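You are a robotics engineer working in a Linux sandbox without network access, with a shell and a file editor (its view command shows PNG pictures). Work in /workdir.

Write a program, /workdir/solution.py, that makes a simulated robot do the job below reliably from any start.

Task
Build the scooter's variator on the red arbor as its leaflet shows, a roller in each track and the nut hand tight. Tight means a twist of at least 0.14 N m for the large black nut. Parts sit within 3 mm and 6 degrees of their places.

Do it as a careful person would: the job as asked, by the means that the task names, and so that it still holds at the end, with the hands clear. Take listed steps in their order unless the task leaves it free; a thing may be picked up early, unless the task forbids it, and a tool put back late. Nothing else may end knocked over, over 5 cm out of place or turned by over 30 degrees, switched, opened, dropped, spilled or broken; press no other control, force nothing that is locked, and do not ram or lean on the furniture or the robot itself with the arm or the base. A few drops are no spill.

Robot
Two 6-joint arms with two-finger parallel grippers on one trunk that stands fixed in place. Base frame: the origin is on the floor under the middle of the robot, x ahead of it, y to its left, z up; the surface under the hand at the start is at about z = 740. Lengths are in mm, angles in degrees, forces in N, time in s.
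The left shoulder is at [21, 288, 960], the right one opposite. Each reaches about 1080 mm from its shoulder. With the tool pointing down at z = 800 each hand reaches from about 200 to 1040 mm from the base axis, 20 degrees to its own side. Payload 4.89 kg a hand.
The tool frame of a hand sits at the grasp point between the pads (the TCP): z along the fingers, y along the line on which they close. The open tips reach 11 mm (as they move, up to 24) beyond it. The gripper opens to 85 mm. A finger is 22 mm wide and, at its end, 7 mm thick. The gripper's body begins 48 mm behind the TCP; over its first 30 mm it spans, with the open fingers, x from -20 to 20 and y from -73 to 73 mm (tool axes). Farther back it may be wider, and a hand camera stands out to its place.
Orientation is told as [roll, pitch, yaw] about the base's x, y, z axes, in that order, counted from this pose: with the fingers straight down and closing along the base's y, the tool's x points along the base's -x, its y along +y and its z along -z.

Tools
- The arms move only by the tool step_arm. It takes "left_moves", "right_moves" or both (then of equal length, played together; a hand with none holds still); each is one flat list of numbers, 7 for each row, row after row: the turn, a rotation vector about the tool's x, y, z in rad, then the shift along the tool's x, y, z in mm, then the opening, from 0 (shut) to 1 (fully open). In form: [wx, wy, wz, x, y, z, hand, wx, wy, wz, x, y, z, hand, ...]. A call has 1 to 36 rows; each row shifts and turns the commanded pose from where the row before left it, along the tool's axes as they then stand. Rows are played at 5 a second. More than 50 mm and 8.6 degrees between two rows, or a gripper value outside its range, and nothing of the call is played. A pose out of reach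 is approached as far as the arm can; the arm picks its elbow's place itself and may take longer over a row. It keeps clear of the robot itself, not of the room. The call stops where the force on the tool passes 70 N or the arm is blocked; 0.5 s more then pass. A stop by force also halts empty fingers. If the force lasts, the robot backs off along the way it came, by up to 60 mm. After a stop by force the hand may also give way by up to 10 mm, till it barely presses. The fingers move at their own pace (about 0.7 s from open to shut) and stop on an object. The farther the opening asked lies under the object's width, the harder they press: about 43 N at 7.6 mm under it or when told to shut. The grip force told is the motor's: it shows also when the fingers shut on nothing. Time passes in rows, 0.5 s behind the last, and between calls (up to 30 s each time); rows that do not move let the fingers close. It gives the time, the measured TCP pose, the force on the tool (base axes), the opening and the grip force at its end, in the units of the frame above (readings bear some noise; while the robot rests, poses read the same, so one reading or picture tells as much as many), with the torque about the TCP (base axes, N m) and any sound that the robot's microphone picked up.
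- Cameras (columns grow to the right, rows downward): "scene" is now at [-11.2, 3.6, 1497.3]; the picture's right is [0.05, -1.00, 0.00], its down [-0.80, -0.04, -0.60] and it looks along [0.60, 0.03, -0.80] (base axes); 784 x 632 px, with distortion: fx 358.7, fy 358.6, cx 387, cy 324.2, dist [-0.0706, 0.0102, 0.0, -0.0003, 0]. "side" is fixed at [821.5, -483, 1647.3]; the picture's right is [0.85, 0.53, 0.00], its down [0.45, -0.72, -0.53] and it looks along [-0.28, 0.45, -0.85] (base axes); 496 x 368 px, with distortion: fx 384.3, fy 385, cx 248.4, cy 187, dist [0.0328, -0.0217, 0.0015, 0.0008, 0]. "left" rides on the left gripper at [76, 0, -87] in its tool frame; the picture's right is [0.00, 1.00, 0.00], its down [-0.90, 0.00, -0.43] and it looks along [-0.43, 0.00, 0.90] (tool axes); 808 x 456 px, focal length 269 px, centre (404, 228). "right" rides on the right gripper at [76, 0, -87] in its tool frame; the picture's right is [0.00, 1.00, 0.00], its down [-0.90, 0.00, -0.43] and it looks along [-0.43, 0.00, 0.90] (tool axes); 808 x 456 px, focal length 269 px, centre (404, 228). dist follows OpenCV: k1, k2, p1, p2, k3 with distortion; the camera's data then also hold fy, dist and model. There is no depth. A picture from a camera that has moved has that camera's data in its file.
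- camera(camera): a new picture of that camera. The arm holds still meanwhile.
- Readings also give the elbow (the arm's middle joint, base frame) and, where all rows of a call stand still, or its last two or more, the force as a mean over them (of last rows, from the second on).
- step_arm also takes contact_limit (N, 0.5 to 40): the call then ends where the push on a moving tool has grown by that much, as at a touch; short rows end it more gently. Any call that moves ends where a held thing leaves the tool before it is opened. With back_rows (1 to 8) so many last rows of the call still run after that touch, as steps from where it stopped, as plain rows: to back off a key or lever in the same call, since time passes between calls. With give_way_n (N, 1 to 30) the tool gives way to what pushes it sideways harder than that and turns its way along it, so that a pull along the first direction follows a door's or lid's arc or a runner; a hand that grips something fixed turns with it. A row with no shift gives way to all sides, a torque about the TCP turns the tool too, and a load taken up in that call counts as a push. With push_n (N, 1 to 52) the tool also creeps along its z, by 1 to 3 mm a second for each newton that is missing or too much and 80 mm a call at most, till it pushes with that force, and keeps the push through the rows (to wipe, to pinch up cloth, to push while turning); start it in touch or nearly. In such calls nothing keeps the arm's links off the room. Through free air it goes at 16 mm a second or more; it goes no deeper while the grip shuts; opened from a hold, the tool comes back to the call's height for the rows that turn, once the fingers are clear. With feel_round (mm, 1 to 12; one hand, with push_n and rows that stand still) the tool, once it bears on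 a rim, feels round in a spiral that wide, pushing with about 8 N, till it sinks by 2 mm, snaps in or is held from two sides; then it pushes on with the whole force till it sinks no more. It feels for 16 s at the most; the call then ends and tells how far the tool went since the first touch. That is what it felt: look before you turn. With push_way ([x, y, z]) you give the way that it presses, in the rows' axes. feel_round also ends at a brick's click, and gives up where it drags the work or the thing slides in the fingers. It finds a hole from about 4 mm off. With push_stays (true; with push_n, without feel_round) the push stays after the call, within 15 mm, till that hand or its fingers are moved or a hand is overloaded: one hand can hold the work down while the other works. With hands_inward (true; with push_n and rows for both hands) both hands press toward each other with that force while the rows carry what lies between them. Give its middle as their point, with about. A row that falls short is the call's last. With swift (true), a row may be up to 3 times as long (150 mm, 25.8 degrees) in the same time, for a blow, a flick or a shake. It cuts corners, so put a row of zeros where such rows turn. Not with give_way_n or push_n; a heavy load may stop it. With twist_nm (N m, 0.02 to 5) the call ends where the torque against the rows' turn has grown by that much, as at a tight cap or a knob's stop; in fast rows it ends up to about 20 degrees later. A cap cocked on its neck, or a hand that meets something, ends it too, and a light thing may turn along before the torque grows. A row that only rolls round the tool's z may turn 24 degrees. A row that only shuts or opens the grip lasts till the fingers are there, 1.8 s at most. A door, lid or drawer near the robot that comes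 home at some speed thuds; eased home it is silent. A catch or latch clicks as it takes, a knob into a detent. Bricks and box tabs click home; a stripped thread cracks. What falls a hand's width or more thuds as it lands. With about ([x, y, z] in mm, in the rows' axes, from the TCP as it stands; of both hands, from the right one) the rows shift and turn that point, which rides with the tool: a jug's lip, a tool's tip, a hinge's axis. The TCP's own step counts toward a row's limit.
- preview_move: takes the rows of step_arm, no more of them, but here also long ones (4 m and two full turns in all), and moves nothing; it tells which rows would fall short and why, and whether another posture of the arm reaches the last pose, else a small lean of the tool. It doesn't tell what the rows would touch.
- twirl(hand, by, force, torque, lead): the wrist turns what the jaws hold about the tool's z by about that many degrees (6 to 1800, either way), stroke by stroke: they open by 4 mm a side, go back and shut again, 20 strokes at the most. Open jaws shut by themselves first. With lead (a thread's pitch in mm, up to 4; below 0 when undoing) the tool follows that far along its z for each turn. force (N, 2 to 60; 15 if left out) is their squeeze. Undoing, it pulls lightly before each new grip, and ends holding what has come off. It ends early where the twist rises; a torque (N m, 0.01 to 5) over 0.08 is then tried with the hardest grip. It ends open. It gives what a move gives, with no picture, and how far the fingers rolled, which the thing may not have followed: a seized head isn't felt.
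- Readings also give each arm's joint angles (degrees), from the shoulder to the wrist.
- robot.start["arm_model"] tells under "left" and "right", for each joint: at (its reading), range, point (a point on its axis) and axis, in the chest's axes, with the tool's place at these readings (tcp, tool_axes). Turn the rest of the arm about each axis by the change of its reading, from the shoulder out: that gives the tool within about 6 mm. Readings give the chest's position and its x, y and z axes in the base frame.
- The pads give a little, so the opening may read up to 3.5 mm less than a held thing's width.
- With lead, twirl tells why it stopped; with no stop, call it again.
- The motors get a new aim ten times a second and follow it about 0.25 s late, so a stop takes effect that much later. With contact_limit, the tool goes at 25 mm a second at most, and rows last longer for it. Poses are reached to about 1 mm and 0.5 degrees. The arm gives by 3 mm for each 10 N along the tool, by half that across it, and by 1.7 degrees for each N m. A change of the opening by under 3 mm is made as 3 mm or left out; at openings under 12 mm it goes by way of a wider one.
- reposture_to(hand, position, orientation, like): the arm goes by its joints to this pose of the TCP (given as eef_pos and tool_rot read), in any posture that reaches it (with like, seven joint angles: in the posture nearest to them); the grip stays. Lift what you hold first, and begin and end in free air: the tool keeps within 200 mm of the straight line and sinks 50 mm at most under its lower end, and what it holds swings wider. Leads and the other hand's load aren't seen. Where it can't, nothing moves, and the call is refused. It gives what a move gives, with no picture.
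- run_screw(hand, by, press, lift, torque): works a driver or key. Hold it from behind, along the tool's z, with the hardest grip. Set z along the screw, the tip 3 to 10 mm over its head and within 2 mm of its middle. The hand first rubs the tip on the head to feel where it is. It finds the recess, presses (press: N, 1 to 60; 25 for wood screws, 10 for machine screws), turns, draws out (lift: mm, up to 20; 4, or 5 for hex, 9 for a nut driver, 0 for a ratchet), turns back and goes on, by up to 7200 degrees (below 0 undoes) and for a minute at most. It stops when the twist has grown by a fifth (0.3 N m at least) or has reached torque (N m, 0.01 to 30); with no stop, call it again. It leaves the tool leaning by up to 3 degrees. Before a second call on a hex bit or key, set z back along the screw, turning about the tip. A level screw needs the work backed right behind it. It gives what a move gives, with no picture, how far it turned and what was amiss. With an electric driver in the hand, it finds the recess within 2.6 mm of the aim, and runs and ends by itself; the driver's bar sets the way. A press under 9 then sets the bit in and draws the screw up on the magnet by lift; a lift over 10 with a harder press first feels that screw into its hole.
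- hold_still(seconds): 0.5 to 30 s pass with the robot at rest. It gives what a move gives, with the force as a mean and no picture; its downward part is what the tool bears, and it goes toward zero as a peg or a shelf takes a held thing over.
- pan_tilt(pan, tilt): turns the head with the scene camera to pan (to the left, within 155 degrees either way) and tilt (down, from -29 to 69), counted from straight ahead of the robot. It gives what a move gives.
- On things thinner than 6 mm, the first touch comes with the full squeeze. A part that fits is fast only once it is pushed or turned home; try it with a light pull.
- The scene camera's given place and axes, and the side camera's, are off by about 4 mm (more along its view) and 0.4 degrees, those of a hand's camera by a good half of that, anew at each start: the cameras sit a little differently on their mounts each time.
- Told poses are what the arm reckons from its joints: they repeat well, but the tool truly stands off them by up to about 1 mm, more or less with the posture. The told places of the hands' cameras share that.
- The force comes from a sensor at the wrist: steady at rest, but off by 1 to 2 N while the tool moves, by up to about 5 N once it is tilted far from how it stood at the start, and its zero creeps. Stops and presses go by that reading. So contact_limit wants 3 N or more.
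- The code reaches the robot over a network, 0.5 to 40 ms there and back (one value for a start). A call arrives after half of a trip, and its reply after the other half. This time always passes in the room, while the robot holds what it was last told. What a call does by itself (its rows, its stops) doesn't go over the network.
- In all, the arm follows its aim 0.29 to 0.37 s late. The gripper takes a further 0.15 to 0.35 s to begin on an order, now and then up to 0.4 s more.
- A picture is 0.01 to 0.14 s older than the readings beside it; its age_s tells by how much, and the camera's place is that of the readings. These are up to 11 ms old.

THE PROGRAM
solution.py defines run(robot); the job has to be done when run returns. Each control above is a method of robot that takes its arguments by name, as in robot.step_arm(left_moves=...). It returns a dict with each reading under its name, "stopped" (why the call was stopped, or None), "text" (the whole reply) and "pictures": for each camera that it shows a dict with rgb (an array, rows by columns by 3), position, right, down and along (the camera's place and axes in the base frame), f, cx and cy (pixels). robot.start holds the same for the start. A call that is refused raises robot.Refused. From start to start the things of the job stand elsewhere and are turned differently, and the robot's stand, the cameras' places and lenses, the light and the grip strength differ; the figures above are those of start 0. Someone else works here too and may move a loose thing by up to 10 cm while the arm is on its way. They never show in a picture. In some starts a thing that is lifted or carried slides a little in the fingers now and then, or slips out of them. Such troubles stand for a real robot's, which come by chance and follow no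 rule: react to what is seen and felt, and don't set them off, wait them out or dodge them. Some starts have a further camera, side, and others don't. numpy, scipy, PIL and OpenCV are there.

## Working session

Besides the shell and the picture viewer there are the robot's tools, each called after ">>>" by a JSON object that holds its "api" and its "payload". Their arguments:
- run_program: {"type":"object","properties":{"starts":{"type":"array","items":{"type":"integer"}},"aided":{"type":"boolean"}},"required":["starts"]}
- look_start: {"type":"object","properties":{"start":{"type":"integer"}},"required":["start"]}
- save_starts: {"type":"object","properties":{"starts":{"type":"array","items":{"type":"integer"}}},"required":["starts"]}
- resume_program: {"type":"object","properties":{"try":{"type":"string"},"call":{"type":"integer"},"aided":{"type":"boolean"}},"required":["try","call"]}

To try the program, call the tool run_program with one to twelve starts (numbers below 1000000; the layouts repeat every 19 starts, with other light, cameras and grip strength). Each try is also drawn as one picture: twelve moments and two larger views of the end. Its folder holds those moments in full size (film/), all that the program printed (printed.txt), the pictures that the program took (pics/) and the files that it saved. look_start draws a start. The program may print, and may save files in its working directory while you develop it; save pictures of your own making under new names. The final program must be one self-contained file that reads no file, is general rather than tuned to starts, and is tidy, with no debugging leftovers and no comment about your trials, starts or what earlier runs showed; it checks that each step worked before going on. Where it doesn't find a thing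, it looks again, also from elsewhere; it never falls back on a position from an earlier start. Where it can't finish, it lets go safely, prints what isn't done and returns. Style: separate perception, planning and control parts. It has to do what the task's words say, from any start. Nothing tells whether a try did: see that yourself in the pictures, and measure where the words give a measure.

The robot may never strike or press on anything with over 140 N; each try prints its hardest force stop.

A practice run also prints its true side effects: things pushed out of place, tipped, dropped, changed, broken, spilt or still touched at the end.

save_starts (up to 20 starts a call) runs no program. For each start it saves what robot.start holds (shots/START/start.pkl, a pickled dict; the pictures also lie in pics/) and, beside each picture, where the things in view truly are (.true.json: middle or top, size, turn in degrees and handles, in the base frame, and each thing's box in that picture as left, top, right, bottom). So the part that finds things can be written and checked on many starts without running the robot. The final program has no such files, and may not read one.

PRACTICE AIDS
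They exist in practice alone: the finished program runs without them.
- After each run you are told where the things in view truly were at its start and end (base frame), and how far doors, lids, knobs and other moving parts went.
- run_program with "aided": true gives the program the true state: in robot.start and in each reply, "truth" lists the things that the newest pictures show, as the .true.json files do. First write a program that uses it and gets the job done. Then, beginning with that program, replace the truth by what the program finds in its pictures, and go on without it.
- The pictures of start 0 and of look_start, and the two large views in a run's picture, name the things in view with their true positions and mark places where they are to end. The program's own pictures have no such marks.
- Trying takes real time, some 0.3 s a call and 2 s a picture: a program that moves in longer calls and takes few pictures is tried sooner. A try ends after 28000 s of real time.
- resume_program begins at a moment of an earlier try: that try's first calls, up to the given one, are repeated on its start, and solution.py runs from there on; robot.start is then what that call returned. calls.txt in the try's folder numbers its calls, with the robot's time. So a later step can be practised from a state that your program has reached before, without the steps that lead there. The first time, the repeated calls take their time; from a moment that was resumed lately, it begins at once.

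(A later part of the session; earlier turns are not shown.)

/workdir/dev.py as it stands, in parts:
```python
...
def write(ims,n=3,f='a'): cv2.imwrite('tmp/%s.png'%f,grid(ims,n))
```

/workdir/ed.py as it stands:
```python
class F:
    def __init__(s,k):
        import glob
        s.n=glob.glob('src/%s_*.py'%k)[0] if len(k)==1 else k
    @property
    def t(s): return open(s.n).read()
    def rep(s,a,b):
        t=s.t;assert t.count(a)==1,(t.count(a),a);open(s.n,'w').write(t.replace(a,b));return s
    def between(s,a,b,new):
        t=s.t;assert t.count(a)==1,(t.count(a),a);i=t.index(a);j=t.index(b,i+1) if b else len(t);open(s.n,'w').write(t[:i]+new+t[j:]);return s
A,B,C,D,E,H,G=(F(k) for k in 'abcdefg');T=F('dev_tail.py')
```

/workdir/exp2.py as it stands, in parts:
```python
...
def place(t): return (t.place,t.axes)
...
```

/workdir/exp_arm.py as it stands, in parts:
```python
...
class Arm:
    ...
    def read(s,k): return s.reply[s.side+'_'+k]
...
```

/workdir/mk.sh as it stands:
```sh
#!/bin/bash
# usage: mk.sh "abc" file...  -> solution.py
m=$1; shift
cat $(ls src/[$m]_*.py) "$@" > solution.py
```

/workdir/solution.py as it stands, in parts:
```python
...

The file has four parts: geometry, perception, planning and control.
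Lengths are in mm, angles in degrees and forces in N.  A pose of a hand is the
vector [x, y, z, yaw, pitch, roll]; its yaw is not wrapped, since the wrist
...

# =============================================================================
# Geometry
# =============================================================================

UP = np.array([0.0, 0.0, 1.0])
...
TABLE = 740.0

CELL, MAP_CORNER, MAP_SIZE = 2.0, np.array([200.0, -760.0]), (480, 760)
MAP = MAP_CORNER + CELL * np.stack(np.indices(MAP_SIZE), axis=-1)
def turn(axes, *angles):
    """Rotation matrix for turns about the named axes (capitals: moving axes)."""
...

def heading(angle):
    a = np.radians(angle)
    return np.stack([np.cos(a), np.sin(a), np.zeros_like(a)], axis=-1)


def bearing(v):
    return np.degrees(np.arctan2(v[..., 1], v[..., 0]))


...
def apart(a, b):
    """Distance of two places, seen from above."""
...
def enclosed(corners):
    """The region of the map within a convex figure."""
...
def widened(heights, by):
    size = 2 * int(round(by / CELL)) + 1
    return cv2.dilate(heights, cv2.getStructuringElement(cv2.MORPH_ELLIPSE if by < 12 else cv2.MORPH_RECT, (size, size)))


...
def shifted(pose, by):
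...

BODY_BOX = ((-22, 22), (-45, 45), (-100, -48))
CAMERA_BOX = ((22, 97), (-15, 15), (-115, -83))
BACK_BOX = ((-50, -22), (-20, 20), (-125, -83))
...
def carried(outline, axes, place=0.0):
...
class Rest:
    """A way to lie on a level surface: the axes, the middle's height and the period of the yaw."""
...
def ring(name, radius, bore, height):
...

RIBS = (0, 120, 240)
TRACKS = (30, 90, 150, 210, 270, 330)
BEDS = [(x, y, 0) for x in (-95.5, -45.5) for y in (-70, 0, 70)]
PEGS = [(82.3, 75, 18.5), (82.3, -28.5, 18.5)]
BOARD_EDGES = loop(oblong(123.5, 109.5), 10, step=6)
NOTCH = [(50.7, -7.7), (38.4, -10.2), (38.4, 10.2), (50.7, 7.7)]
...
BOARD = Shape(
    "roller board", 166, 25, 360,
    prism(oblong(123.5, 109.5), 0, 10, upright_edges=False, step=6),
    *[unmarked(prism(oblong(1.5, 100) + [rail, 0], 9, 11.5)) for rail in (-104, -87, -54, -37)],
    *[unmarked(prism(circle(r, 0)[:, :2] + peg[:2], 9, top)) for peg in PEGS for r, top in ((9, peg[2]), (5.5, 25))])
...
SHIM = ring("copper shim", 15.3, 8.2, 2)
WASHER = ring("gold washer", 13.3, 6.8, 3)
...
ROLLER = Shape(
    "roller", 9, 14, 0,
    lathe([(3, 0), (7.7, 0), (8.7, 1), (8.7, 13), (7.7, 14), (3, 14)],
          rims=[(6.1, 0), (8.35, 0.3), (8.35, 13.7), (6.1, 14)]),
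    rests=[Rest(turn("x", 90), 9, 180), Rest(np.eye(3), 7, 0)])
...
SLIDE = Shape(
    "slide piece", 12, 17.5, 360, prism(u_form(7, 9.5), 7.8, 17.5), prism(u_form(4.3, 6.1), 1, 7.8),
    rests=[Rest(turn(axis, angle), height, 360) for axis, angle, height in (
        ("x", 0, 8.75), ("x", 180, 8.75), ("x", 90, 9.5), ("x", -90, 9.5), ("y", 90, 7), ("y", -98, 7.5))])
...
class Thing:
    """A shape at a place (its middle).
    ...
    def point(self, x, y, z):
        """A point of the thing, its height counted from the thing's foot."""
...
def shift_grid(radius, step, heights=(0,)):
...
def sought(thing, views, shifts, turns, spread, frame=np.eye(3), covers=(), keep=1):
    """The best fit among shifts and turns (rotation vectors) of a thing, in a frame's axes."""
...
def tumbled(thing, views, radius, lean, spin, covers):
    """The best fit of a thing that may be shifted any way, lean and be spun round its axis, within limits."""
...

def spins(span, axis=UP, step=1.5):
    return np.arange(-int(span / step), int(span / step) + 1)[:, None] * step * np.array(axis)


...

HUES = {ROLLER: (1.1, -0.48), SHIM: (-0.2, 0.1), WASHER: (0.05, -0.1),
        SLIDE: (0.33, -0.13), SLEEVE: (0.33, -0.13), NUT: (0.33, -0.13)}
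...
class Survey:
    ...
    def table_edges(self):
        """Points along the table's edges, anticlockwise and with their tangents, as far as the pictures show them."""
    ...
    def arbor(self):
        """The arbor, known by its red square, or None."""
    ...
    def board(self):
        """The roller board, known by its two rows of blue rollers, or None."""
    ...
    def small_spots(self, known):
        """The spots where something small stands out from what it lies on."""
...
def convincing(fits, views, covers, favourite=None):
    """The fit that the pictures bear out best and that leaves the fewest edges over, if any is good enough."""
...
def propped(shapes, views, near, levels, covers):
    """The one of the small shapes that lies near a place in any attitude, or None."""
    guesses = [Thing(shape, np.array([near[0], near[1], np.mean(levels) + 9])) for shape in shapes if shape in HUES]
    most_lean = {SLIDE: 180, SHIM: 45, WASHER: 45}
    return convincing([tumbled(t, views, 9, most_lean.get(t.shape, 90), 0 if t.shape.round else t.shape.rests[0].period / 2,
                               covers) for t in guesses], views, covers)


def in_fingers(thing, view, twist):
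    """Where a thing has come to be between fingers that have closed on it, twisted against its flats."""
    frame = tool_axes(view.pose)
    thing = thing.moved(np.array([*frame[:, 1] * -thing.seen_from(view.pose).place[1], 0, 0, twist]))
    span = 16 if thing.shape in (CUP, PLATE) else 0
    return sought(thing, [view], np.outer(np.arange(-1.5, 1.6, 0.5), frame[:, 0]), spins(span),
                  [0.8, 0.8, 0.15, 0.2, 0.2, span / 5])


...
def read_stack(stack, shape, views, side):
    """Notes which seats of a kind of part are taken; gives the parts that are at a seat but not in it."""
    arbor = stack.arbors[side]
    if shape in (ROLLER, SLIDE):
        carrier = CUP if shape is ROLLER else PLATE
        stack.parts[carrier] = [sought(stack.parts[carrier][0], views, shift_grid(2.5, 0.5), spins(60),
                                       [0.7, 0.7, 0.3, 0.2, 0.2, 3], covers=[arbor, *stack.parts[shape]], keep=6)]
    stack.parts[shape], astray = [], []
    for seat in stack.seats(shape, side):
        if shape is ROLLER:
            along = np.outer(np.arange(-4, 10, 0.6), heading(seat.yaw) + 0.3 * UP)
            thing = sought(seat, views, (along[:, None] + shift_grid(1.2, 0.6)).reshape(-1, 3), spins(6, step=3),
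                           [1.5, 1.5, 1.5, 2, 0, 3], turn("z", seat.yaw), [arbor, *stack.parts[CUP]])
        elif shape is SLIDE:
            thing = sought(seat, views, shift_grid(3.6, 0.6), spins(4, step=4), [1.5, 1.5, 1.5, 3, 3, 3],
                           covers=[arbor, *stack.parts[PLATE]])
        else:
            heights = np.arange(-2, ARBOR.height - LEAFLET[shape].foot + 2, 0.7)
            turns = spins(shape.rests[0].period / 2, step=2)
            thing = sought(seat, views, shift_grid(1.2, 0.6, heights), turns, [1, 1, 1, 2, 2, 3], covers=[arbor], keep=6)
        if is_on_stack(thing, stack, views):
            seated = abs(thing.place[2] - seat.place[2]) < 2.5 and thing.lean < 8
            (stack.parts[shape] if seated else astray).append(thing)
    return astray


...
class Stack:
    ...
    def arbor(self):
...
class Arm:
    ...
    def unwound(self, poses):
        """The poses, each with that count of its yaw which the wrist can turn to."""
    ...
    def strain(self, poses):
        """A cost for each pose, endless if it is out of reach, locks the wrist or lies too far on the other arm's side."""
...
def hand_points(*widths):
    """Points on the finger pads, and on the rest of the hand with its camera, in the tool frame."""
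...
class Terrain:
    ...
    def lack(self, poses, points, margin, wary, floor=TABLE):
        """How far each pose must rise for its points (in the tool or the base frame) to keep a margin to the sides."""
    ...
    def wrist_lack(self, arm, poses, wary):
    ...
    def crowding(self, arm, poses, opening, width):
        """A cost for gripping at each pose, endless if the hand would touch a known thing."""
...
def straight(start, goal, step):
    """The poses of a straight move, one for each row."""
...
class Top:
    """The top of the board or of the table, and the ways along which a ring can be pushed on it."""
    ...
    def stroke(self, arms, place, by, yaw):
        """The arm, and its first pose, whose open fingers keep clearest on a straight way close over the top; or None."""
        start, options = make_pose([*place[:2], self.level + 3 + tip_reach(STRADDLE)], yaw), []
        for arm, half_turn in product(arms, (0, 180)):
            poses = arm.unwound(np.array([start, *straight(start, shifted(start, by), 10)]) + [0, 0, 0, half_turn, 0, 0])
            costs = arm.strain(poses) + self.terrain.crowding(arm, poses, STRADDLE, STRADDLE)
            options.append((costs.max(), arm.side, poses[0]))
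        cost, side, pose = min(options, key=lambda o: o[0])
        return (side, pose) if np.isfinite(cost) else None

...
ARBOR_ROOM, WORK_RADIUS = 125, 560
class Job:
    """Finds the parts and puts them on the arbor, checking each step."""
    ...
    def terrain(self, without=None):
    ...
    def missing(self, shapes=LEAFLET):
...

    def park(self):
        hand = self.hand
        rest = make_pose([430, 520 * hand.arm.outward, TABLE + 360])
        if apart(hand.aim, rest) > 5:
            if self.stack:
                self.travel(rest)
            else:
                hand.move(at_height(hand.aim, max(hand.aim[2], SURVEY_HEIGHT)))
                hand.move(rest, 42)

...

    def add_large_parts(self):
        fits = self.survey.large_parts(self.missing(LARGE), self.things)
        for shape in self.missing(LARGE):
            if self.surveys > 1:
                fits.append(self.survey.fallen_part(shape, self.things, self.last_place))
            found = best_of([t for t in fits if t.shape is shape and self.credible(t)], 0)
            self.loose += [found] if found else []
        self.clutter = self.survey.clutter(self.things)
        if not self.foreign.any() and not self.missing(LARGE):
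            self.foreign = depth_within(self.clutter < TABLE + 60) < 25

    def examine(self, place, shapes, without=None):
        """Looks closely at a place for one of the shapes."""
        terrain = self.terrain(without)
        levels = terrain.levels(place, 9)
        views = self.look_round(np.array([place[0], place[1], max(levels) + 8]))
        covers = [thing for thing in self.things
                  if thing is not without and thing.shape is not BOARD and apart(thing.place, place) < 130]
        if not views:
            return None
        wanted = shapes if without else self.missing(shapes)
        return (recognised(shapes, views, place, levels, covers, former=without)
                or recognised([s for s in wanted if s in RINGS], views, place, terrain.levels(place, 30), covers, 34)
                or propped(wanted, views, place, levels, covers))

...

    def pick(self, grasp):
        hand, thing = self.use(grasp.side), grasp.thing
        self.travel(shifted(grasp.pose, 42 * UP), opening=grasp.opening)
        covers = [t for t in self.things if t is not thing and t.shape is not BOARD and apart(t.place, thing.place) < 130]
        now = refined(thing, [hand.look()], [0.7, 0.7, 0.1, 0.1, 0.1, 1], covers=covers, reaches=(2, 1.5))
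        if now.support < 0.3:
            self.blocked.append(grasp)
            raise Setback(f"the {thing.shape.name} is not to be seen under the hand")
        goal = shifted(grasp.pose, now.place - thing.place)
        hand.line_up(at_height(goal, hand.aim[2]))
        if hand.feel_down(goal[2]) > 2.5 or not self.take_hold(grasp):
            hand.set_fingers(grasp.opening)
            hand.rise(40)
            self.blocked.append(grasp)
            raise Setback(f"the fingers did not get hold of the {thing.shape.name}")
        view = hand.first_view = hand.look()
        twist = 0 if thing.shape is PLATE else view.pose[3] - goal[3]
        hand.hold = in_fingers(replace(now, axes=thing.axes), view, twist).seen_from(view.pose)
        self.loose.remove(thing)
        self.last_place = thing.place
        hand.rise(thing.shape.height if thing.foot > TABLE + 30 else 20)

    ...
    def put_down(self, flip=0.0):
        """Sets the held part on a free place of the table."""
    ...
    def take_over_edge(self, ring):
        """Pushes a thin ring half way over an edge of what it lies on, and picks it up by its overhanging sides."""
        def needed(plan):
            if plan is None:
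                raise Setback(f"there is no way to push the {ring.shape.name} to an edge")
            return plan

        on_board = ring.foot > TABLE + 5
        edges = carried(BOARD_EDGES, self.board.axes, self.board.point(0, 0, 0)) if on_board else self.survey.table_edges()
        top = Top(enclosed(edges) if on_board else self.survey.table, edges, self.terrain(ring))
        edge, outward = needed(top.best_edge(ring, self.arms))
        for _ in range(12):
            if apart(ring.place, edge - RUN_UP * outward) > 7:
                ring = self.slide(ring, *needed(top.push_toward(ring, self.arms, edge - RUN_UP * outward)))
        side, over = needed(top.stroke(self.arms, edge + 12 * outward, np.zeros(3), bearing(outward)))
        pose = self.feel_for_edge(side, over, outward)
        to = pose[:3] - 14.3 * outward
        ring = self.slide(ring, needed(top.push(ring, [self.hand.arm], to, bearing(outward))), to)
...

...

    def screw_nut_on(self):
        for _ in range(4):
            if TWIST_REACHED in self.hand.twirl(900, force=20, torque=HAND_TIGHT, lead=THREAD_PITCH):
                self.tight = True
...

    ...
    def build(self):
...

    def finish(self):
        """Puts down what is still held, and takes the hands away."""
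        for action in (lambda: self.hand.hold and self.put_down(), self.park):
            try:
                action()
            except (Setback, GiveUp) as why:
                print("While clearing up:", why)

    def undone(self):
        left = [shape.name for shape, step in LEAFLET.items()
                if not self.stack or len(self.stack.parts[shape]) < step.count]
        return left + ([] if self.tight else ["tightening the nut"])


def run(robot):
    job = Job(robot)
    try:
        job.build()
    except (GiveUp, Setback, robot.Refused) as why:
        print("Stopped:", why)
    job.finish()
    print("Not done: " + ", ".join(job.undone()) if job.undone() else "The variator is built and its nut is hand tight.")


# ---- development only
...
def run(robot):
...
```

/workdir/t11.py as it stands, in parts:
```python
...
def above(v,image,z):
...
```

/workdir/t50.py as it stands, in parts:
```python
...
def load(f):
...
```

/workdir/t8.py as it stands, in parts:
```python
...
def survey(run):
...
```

```bash
cd /workdir && cat > tmp/e.py <<'EOF'
from ed import *
G.between('    def finish(self):','    def undone(self):','''    def finish(self):
        """Puts down what is still held, and takes the hands away."""
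        for _ in range(3):
            try:
                if self.hand.hold:
                    self.put_down()
                return self.park()
            except (Setback, GiveUp, self.hand.robot.Refused) as why:
                print("While clearing up:", why)

''')
G.between('def run(robot):','','''def run(robot):
    job = Job(robot)
    try:
        job.build()
    except Exception as why:  # whatever has gone wrong, the hands are still to let go and get clear
        print("Stopped:", why)
    job.finish()
    undone = job.undone()
    print("Not done: " + ", ".join(undone) if undone else "The variator is built and its nut is hand tight.")
''')
EOF
PYTHONPATH=. python3 tmp/e.py; ./mk.sh a-g; awk 'length>120{print FILENAME":"FNR": "$0}' src/*.py; python3 -m pyflakes solution.py; cat > tmp/un.py <<'EOF'
import ast,re,collections
s=open('solution.py').read();t=ast.parse(s)
c=collections.Counter(re.findall(r'[A-Za-z_][A-Za-z_0-9]*',s))
for n in ast.walk(t):
    if isinstance(n,(ast.FunctionDef,ast.ClassDef)) and c[n.name]<2: print('def',n.name)
    if isinstance(n,ast.Name) and isinstance(n.ctx,ast.Store) and c[n.id]<2: print('name',n.id,n.lineno)
    if isinstance(n,ast.Attribute) and isinstance(n.ctx,ast.Store) and c[n.attr]<2: print('attr',n.attr)
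    if isinstance(n,ast.alias) and c[n.asname or n.name]<2: print('imp',n.name)
    if isinstance(n,ast.FunctionDef):
        used={x.id for x in ast.walk(n) if isinstance(x,ast.Name) and isinstance(x.ctx,ast.Load)}
        for a in n.args.args:
            if a.arg not in used and a.arg!='self': print('arg',n.name,a.arg)
        for x in ast.walk(n):
            if isinstance(x,ast.Name) and isinstance(x.ctx,ast.Store) and x.id not in used and x.id!='_': print('local',n.name,x.id)
EOF
python3 tmp/un.py
```

```text
src/a_head.py:86:     return cv2.dilate(heights, cv2.getStructuringElement(cv2.MORPH_ELLIPSE if by < 12 else cv2.MORPH_RECT, (size, size)))
src/c_shapes.py:78:         self.hull = np.vstack([circle(radius * k / 3, z * height / 2, 14)[:, :3] for k in (0.3, 1, 2, 3) for z in (-1, 1)])
src/c_shapes.py:80:         self.rests = rests or [Rest(turn("x", angle), height / 2, period) for angle in ((0, 180) if underside else (0,))]
src/c_shapes.py:373:     return sought(thing, views, shifts, turns, [2, 2, 2, 8, 8, 0 if thing.shape.round else 8], thing.axes, covers, keep=8)
src/d_survey.py:145:         """A height map of what else stands on the table; the widest things are leaflets that lean back on their stands."""
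src/d_survey.py:246:     return convincing([tumbled(t, views, 9, most_lean.get(t.shape, 90), 0 if t.shape.round else t.shape.rests[0].period / 2,
src/d_survey.py:302:             thing = sought(seat, views, shift_grid(1.2, 0.6, heights), turns, [1, 1, 1, 2, 2, 3], covers=[arbor], keep=6)
src/e_plan.py:134:         """A cost for each pose, endless if it is out of reach, locks the wrist or lies too far on the other arm's side."""
src/e_plan.py:180:         points = np.vstack([*hand_points(round(width)), *([load.shape.hull @ load.axes.T + load.place] if load else [])])
src/e_plan.py:191:         for lack in (self.lack(poses, pads, 4, True), self.lack(poses, rest, 8, True), self.wrist_lack(arm, poses, True)):
src/e_plan.py:220:     """A way that passes over whatever lies between or may have been put there; a load goes no higher than that takes."""
src/e_plan.py:344:         holds += [(pitch, flip, 0, 0 if flipped(thing, yaw, flip).lean < 30 else 6) for pitch, flip in ((-35, 90), (55, -90))
src/e_plan.py:357:             grasps += [Grasp(thing, arm.side, pose, width, width + slack, cost + hold[3], hold[1], 2.5 * (thin or short > 0))
src/e_plan.py:374:     """The grasps that stand an upturned pulley face on its rim: the fingers' corners go in between its boss and its vanes."""
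src/e_plan.py:381:         grasps += [Grasp(face, arm.side, pose, 34, 42, cost, flip=110) for pose, cost in zip(own, costs) if np.isfinite(cost)]
src/e_plan.py:395:     The thing gets the given attitude; if it is left lying, its top points toward the robot, from where it can be set upright.
src/e_plan.py:432:     """For each cell of the map, about how long the way to it from a place is within a region; endless if there is none."""
src/e_plan.py:450:         """Where the ring's middle may come to be; near its present place, the margins are as small as they are there."""
src/e_plan.py:467:         """The arm, and its first pose, whose open fingers keep clearest on a straight way close over the top; or None."""
src/e_plan.py:470:             poses = arm.unwound(np.array([start, *straight(start, shifted(start, by), 10)]) + [0, 0, 0, half_turn, 0, 0])
src/e_plan.py:477:         """The arm, first pose and shift with which a finger, facing in a direction, pushes the ring to a place; or None."""
src/g_job.py:170:         spots = [s for s in self.survey.small_spots(self.things) if apart(s.place, self.stack.arbor.place) < WORK_RADIUS]
src/g_job.py:242:             costs = hand.arm.strain(poses) + self.terrain(grasp.thing).crowding(hand.arm, poses, grasp.opening, grasp.width)
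src/g_job.py:253:         covers = [t for t in self.things if t is not thing and t.shape is not BOARD and apart(t.place, thing.place) < 130]
src/g_job.py:353:         edges = carried(BOARD_EDGES, self.board.axes, self.board.point(0, 0, 0)) if on_board else self.survey.table_edges()
def run
python3.13: No module named pyflakes
```

```bash
cd /workdir && cat > tmp/e.py <<'EOF'
from ed import *
A.rep('''    size = 2 * int(round(by / CELL)) + 1
    return cv2.dilate(heights, cv2.getStructuringElement(cv2.MORPH_ELLIPSE if by < 12 else cv2.MORPH_RECT, (size, size)))
''','''    """A map in which each cell is as high as the highest within a distance."""
    size, form = 2 * int(round(by / CELL)) + 1, cv2.MORPH_ELLIPSE if by < 12 else cv2.MORPH_RECT
    return cv2.dilate(heights, cv2.getStructuringElement(form, (size, size)))
''')
A.rep('''CELL, MAP_CORNER,''','''# Maps of the table are grids seen from above; MAP holds the x and y of each cell.
CELL, MAP_CORNER,''')
A.rep('''def heading(angle):
''','''def heading(angle):
    """The level unit vector at an angle from the x axis."""
''')
A.rep('''def bearing(v):
''','''def bearing(v):
    """The angle of a vector from the x axis, seen from above."""
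''')
A.rep('''The file has four parts: geometry, perception, planning and control.
Lengths''','''The parts are: pulley face, copper shim, drive sleeve, roller cup, six rollers,
ramp plate, three slide pieces, starter gear, gold washer and nut.  The hand
cameras find each one by fitting its outline to the edges in their pictures.
It is then felt down to its seat, and looked at there before the next is fetched.

The file has four parts: geometry, perception, planning and control.
Lengths''')
B.rep('''
BODY_BOX =''','''

# Boxes round the hand's body, its camera and its back, as ranges of x, y and z in the tool frame.
BODY_BOX =''')
C.rep('''
# =============================================================================
# Perception: the shapes''','''

# =============================================================================
# Perception: the shapes''')
C.rep('''[:, :3] for k in (0.3, 1, 2, 3) for z in (-1, 1)])''','''[:, :3]
                               for k in (0.3, 1, 2, 3) for z in (-1, 1)])''')
C.rep('''        self.rests = rests or [Rest(turn("x", angle), height / 2, period) for angle in ((0, 180) if underside else (0,))]
''','''        flips = (0, 180) if underside else (0,)
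        self.rests = rests or [Rest(turn("x", flip), height / 2, period) for flip in flips]
''')
C.rep('''    return sought(thing, views, shifts, turns, [2, 2, 2, 8, 8, 0 if thing.shape.round else 8], thing.axes, covers, keep=8)
''','''    spread = [2, 2, 2, 8, 8, 0 if thing.shape.round else 8]
    return sought(thing, views, shifts, turns, spread, thing.axes, covers, keep=8)
''')
C.rep('''RIBS = (0, 120, 240)
TRACKS = (30, 90, 150, 210, 270, 330)
BEDS = [(x, y, 0) for x in (-95.5, -45.5) for y in (-70, 0, 70)]
PEGS = [(82.3, 75, 18.5), (82.3, -28.5, 18.5)]
''','''RIBS = (0, 120, 240)                    # the angles of the cup's ribs, which guide the slide pieces
TRACKS = (30, 90, 150, 210, 270, 330)   # the angles of its roller tracks
BEDS = [(x, y, 0) for x in (-95.5, -45.5) for y in (-70, 0, 70)]  # where the board holds rollers, in its own frame
PEGS = [(82.3, 75, 18.5), (82.3, -28.5, 18.5)]                    # where it holds the thin rings
''')
C.rep('''def spins(span, axis=UP, step=1.5):
''','''def spins(span, axis=UP, step=1.5):
    """Rotation vectors about an axis, up to a span either way."""
''')
D.rep('''"""A height map of what else stands on the table; the widest things are leaflets that lean back on their stands."""''',
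      '''"""A height map of what else stands on the table; the widest things are leaflets that lean back on stands."""''')
D.between('''    guesses = [Thing(shape, np.array([near[0], near[1], np.mean(levels) + 9]))''','''

def in_fingers''','''    place, most_lean = np.array([near[0], near[1], np.mean(levels) + 9]), {SLIDE: 180, SHIM: 45, WASHER: 45}
    fits = [tumbled(Thing(s, place), views, 9, most_lean.get(s, 90), 0 if s.round else s.rests[0].period / 2, covers)
            for s in shapes if s in HUES]
    return convincing(fits, views, covers)
''')
D.rep('''            turns = spins(shape.rests[0].period / 2, step=2)
            thing = sought(seat, views, shift_grid(1.2, 0.6, heights), turns, [1, 1, 1, 2, 2, 3], covers=[arbor], keep=6)
''','''            shifts, turns = shift_grid(1.2, 0.6, heights), spins(shape.rests[0].period / 2, step=2)
            thing = sought(seat, views, shifts, turns, [1, 1, 1, 2, 2, 3], covers=[arbor], keep=6)
''')
D.rep('''HUES = {ROLLER''','''# How much bluer and redder than the table top the small parts are; the arbor's shadows are redder than any.
HUES = {ROLLER''')
E.rep('''"""A cost for each pose, endless if it is out of reach, locks the wrist or lies too far on the other arm's side."""''',
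      '''"""A cost for each pose, endless if it is out of reach, locks the wrist or is far on the other arm's side."""''')
E.rep('''        points = np.vstack([*hand_points(round(width)), *([load.shape.hull @ load.axes.T + load.place] if load else [])])
''','''        held = [load.shape.hull @ load.axes.T + load.place] if load else []
        points = np.vstack([*hand_points(round(width)), *held])
''')
E.rep('''self.lack(poses, rest, 8, True), self.wrist_lack(arm, poses, True)):''','''self.lack(poses, rest, 8, True),
                     self.wrist_lack(arm, poses, True)):''')
E.rep('''"""A way that passes over whatever lies between or may have been put there; a load goes no higher than that takes."""''',
      '''"""A way over whatever lies between or may have been put there; a load goes no higher than that takes."""''')
E.rep('''else 6) for pitch, flip in ((-35, 90), (55, -90))
''','''else 6)
                  for pitch, flip in ((-35, 90), (55, -90))
''')
E.rep('''cost + hold[3], hold[1], 2.5 * (thin or short > 0))
                       for pose, cost, hold, short in zip(poses, costs, holds, shallow) if np.isfinite(cost)]''',
'''cost + own_cost, flip,
                             press=2.5 * (thin or short > 0))
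                       for pose, cost, (_, flip, _, own_cost), short in zip(poses, costs, holds, shallow)
                       if np.isfinite(cost)]''')
E.rep('''"""The grasps that stand an upturned pulley face on its rim: the fingers' corners go in between its boss and its vanes."""''',
      '''"""The grasps that stand an upturned pulley face on its rim: the fingers' corners go between boss and vanes."""''')
E.rep('''cost, flip=110) for pose, cost''','''cost, flip=110)
                   for pose, cost''')
E.rep('''    The thing gets the given attitude; if it is left lying, its top points toward the robot, from where it can be set upright.
''','''    The thing gets the given attitude.  If it is left lying, its top points toward the
    robot, from where it can be set upright.
''')
E.rep('''"""For each cell of the map, about how long the way to it from a place is within a region; endless if there is none."""''',
      '''"""For each cell, about how long the way to it from a place is within a region; endless if there is none."""''')
E.rep('''"""Where the ring's middle may come to be; near its present place, the margins are as small as they are there."""''',
      '''"""Where the ring's middle may go; near its present place, the margins are as small as they are there."""''')
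E.rep('''"""The arm, and its first pose, whose open fingers keep clearest on a straight way close over the top; or None."""''',
      '''"""The arm and first pose whose open fingers keep clearest on a straight way close over the top; or None."""''')
E.rep('''        for arm, half_turn in product(arms, (0, 180)):
            poses = arm.unwound(np.array([start, *straight(start, shifted(start, by), 10)]) + [0, 0, 0, half_turn, 0, 0])
''','''        way = np.array([start, *straight(start, shifted(start, by), 10)])
        for arm, half_turn in product(arms, (0, 180)):
            poses = arm.unwound(way + [0, 0, 0, half_turn, 0, 0])
''')
E.rep('''"""The arm, first pose and shift with which a finger, facing in a direction, pushes the ring to a place; or None."""''',
      '''"""The arm, first pose and shift with which a finger, facing one way, pushes the ring to a place; or None."""''')
G.rep('''        spots = [s for s in self.survey.small_spots(self.things) if apart(s.place, self.stack.arbor.place) < WORK_RADIUS]
''','''        spots = [spot for spot in self.survey.small_spots(self.things)
                 if apart(spot.place, self.stack.arbor.place) < WORK_RADIUS]
''')
G.rep('''            costs = hand.arm.strain(poses) + self.terrain(grasp.thing).crowding(hand.arm, poses, grasp.opening, grasp.width)
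''','''            crowding = self.terrain(grasp.thing).crowding(hand.arm, poses, grasp.opening, grasp.width)
            costs = hand.arm.strain(poses) + crowding
''')
G.rep('''        covers = [t for t in self.things if t is not thing and t.shape is not BOARD and apart(t.place, thing.place) < 130]
''','''        covers = self.covers(thing.place, thing)
''')
G.rep('''        covers = [thing for thing in self.things
                  if thing is not without and thing.shape is not BOARD and apart(thing.place, place) < 130]
        if not views:
            return None
        wanted = shapes if without else self.missing(shapes)
''','''        if not views:
            return None
        covers, wanted = self.covers(place, without), shapes if without else self.missing(shapes)
''')
G.rep('''    @property
    def arms(self):''','''    def covers(self, place, without=None):
        """The known things that may hide something at a place."""
        return [thing for thing in self.things
                if thing is not without and thing.shape is not BOARD and apart(thing.place, place) < 130]

    @property
    def arms(self):''')
G.rep('''        on_board = ring.foot > TABLE + 5
        edges = carried(BOARD_EDGES, self.board.axes, self.board.point(0, 0, 0)) if on_board else self.survey.table_edges()
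        top = Top(enclosed(edges) if on_board else self.survey.table, edges, self.terrain(ring))
''','''        if ring.foot > TABLE + 5:
            edges = carried(BOARD_EDGES, self.board.axes, self.board.point(0, 0, 0))
            top = Top(enclosed(edges), edges, self.terrain(ring))
        else:
            top = Top(self.survey.table, self.survey.table_edges(), self.terrain(ring))
''')
G.rep('''    def park(self):
''','''    def park(self):
        """Takes the working hand up and out to its own side."""
''')
G.rep('''    def pick(self, grasp):
''','''    def pick(self, grasp):
        """Takes a part, looking at it just before, and measures how it lies in the fingers."""
''')
G.rep('''    def add_large_parts(self):
''','''    def add_large_parts(self):
        """Takes the missing large parts from the survey, and maps what else stands on the table."""
''')
G.rep('''    def screw_nut_on(self):
''','''    def screw_nut_on(self):
        """Turns the nut down till its twist is that of a hand tight one."""
''')
G.rep('''    def undone(self):
''','''    def undone(self):
        """The names of what has not been seen or felt to be done."""
''')
EOF
PYTHONPATH=. python3 tmp/e.py; ./mk.sh a-g; awk 'length>120{print FILENAME":"FNR": "$0}' src/*.py; python3 tmp/un.py; python3 -c "import solution"; grep -n -B3 -A3 '^# ====' solution.py | grep -A1 -B4 'Perception: the shapes' ; grep -n "#" solution.py | grep -v "# ====" | cut -c1-150; cat x_scramble.py
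```

```text
def run
344-
345-
346-
347:# =============================================================================
348-# Perception: the shapes of the parts
349:# =============================================================================
23:# Geometry
31:# Maps of the table are grids seen from above; MAP holds the x and y of each cell.
127:# Boxes round the hand's body, its camera and its back, as ranges of x, y and z in the tool frame.
151:# Perception: pictures
255:# Perception: fitting outlines to the edges in pictures
348:# Perception: the shapes of the parts
473:RIBS = (0, 120, 240)                    # the angles of the cup's ribs, which guide the slide pieces
474:TRACKS = (30, 90, 150, 210, 270, 330)   # the angles of its roller tracks
475:BEDS = [(x, y, 0) for x in (-95.5, -45.5) for y in (-70, 0, 70)]  # where the board holds rollers, in its own frame
476:PEGS = [(82.3, 75, 18.5), (82.3, -28.5, 18.5)]                    # where it holds the thin rings
533:RIMS = {  # how parts look at any yaw
773:# Perception: how a hand camera sits on its mount
831:# Perception: the table from high above
834:# How much bluer and redder than the table top the small parts are; the arbor's shadows are redder than any.
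1011:# Perception: a close look at a part
1175:# Planning: the leaflet, and how each part is held and put in
1193:    count: int            # how many of the part go on
1194:    foot: float           # the height of its seat over the table
1195:    tips: float           # how far over its foot the finger tips hold it
1196:    width: float          # its width there
1197:    yaws: tuple           # the hand's yaws against the part's that give this hold
1198:    enough: float         # how far short of its depth it may be let go
1199:    nudges: list          # where to try when it catches: along the seat's x and y, and in yaw
1200:    drop: float = 0.0     # how far over its seat it is let go
1202:    leeway: float = 1.0   # how much higher the tips may hold it
1203:    flats: float = np.inf  # if it has eight facets there, its width across them
1261:# Planning: reach and clearance
1444:# Planning: grasps
1459:    flip: float = 0.0     # the turn that it gets if it is only put elsewhere
1460:    press: float = 0.0    # how much deeper the hand then aims, to keep its tips on what a thin ring lies on
1603:# Planning: pushing a ring that is too thin to be pinched off a bare top
1675:# Control: one hand
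1680:BUMP = 20.0  # the force at which a careful move ends
1835:# Control: the job
1851:        self.foreign = np.zeros(MAP_SIZE, bool)  # where bulky things stand that are not of this job
1853:        self.loose = []            # the parts that lie about
1854:        self.dead_ends = []        # spots that have proved to be no part
1855:        self.mistaken = []         # the last places at which a large part was not found on a close look
1856:        self.blocked = []          # grasps that met something or did not hold
1857:        self.last_place = None     # where a missing part was last
1858:        self.unchecked = False     # whether the stack may have changed since it was last looked at
1861:    # ---- what is known
1883:    # ---- getting about
1925:    # ---- finding things
2063:    # ---- taking and putting down
2245:    # ---- building
2398:    except Exception as why:  # whatever has gone wrong, the hands are still to let go and get clear

# ---- development only: scatters the small parts anew before the job
import random
SCRAMBLE='a'
_job=_run
def scatter(job,thing,rng):
    grasps=job.untried([g for g in moving_grasps(thing,job.arms,job.terrain(thing)) if not g.flip])
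    if not grasps: return
    job.pick(min(grasps,key=lambda g:g.cost+2*(g.side=='left')))
    hand,held,ter,arb=job.hand,job.hand.held,job.terrain(),job.stack.arbor
    u=rng.random()
    for k in range(300):
        U=rng.uniform
        p=arb.point(U(-70,70),U(-70,70),0) if u<.18 and k<100 else job.board.point(U(-128,128),U(-114,114),0) if u<.5 and k<100 else arb.place+[U(-230,310),U(-360,120),0]
        near=np.linalg.norm(MAP-p[:2],axis=-1)<15
        level=ter.known[near].max()
        if level>TABLE+15 or job.clutter[np.linalg.norm(MAP-p[:2],axis=-1)<35].max()>TABLE+25 or (u>=.5 and level>TABLE+1): continue
        seat=replace(held,place=np.array([p[0],p[1],level+2+held.place[2]-held.foot]))
        poses=poses_for(hand.arm,hand.hold,seat,0)
        for up in (0,6,12):
            c=hand.arm.strain(poses)+ter.crowding(hand.arm,poses+[0,0,up,0,0,0],hand.held_width+7,hand.held_width)
            if (c<5).any(): break
        else: continue
        goal=shifted(poses[rng.choice(list(np.flatnonzero(c<5)))],up*UP);break
    job.travel(shifted(goal,20*UP));hand.feel_down(goal[2],3);job.loose.append(hand.held);note('SCATTER',show(hand.held,False));hand.let_go(7);hand.rise(35)
def _run(robot):
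    rng=random.Random(str(robot.start['left_eef_pos'])+SCRAMBLE)
    job=Job(robot);job.park();job.hand=job.hands['left'];job.find_fixtures();job.take_stock()
    for thing in [t for t in job.loose if t.shape in (SLEEVE,SLIDE,NUT)]:
        try:
            if job.hand.hold: job.put_down()
            scatter(job,thing,rng)
        except Setback: pass
    job.finish()
    robot.start={**robot.start,**{k:v for k,v in job.hand.reply.items() if k!='pictures'}}
    del job;TRACE[:]=[l for l in TRACE if 'SCATTER' in l];note('BEGIN')
    _job(robot)
```

```bash
cd /workdir && python3 - <<'EOF'
import glob
for f in sorted(glob.glob('src/*.py')):
    t=open(f).read().strip('\n')
    open(f,'w').write(('' if 'a_head' in f else '\n\n')+t+'\n')
EOF
./mk.sh a-g; python3 - <<'EOF'
s=open('/workdir/solution.py').read();print('\n\n\n\n' in s, ' \n' in s, len(s.splitlines()))
EOF
python3 -c "import solution"; md5sum solution.py; cp solution.py tmp/final_v1.py; df -h /workdir | tail -1; du -sh runs
```

```text
False False 2400
d6447848a69b9922f0c7bba1a45c6858  solution.py
/dev/vda        252G   13G   69G  15% /
11G	runs
```

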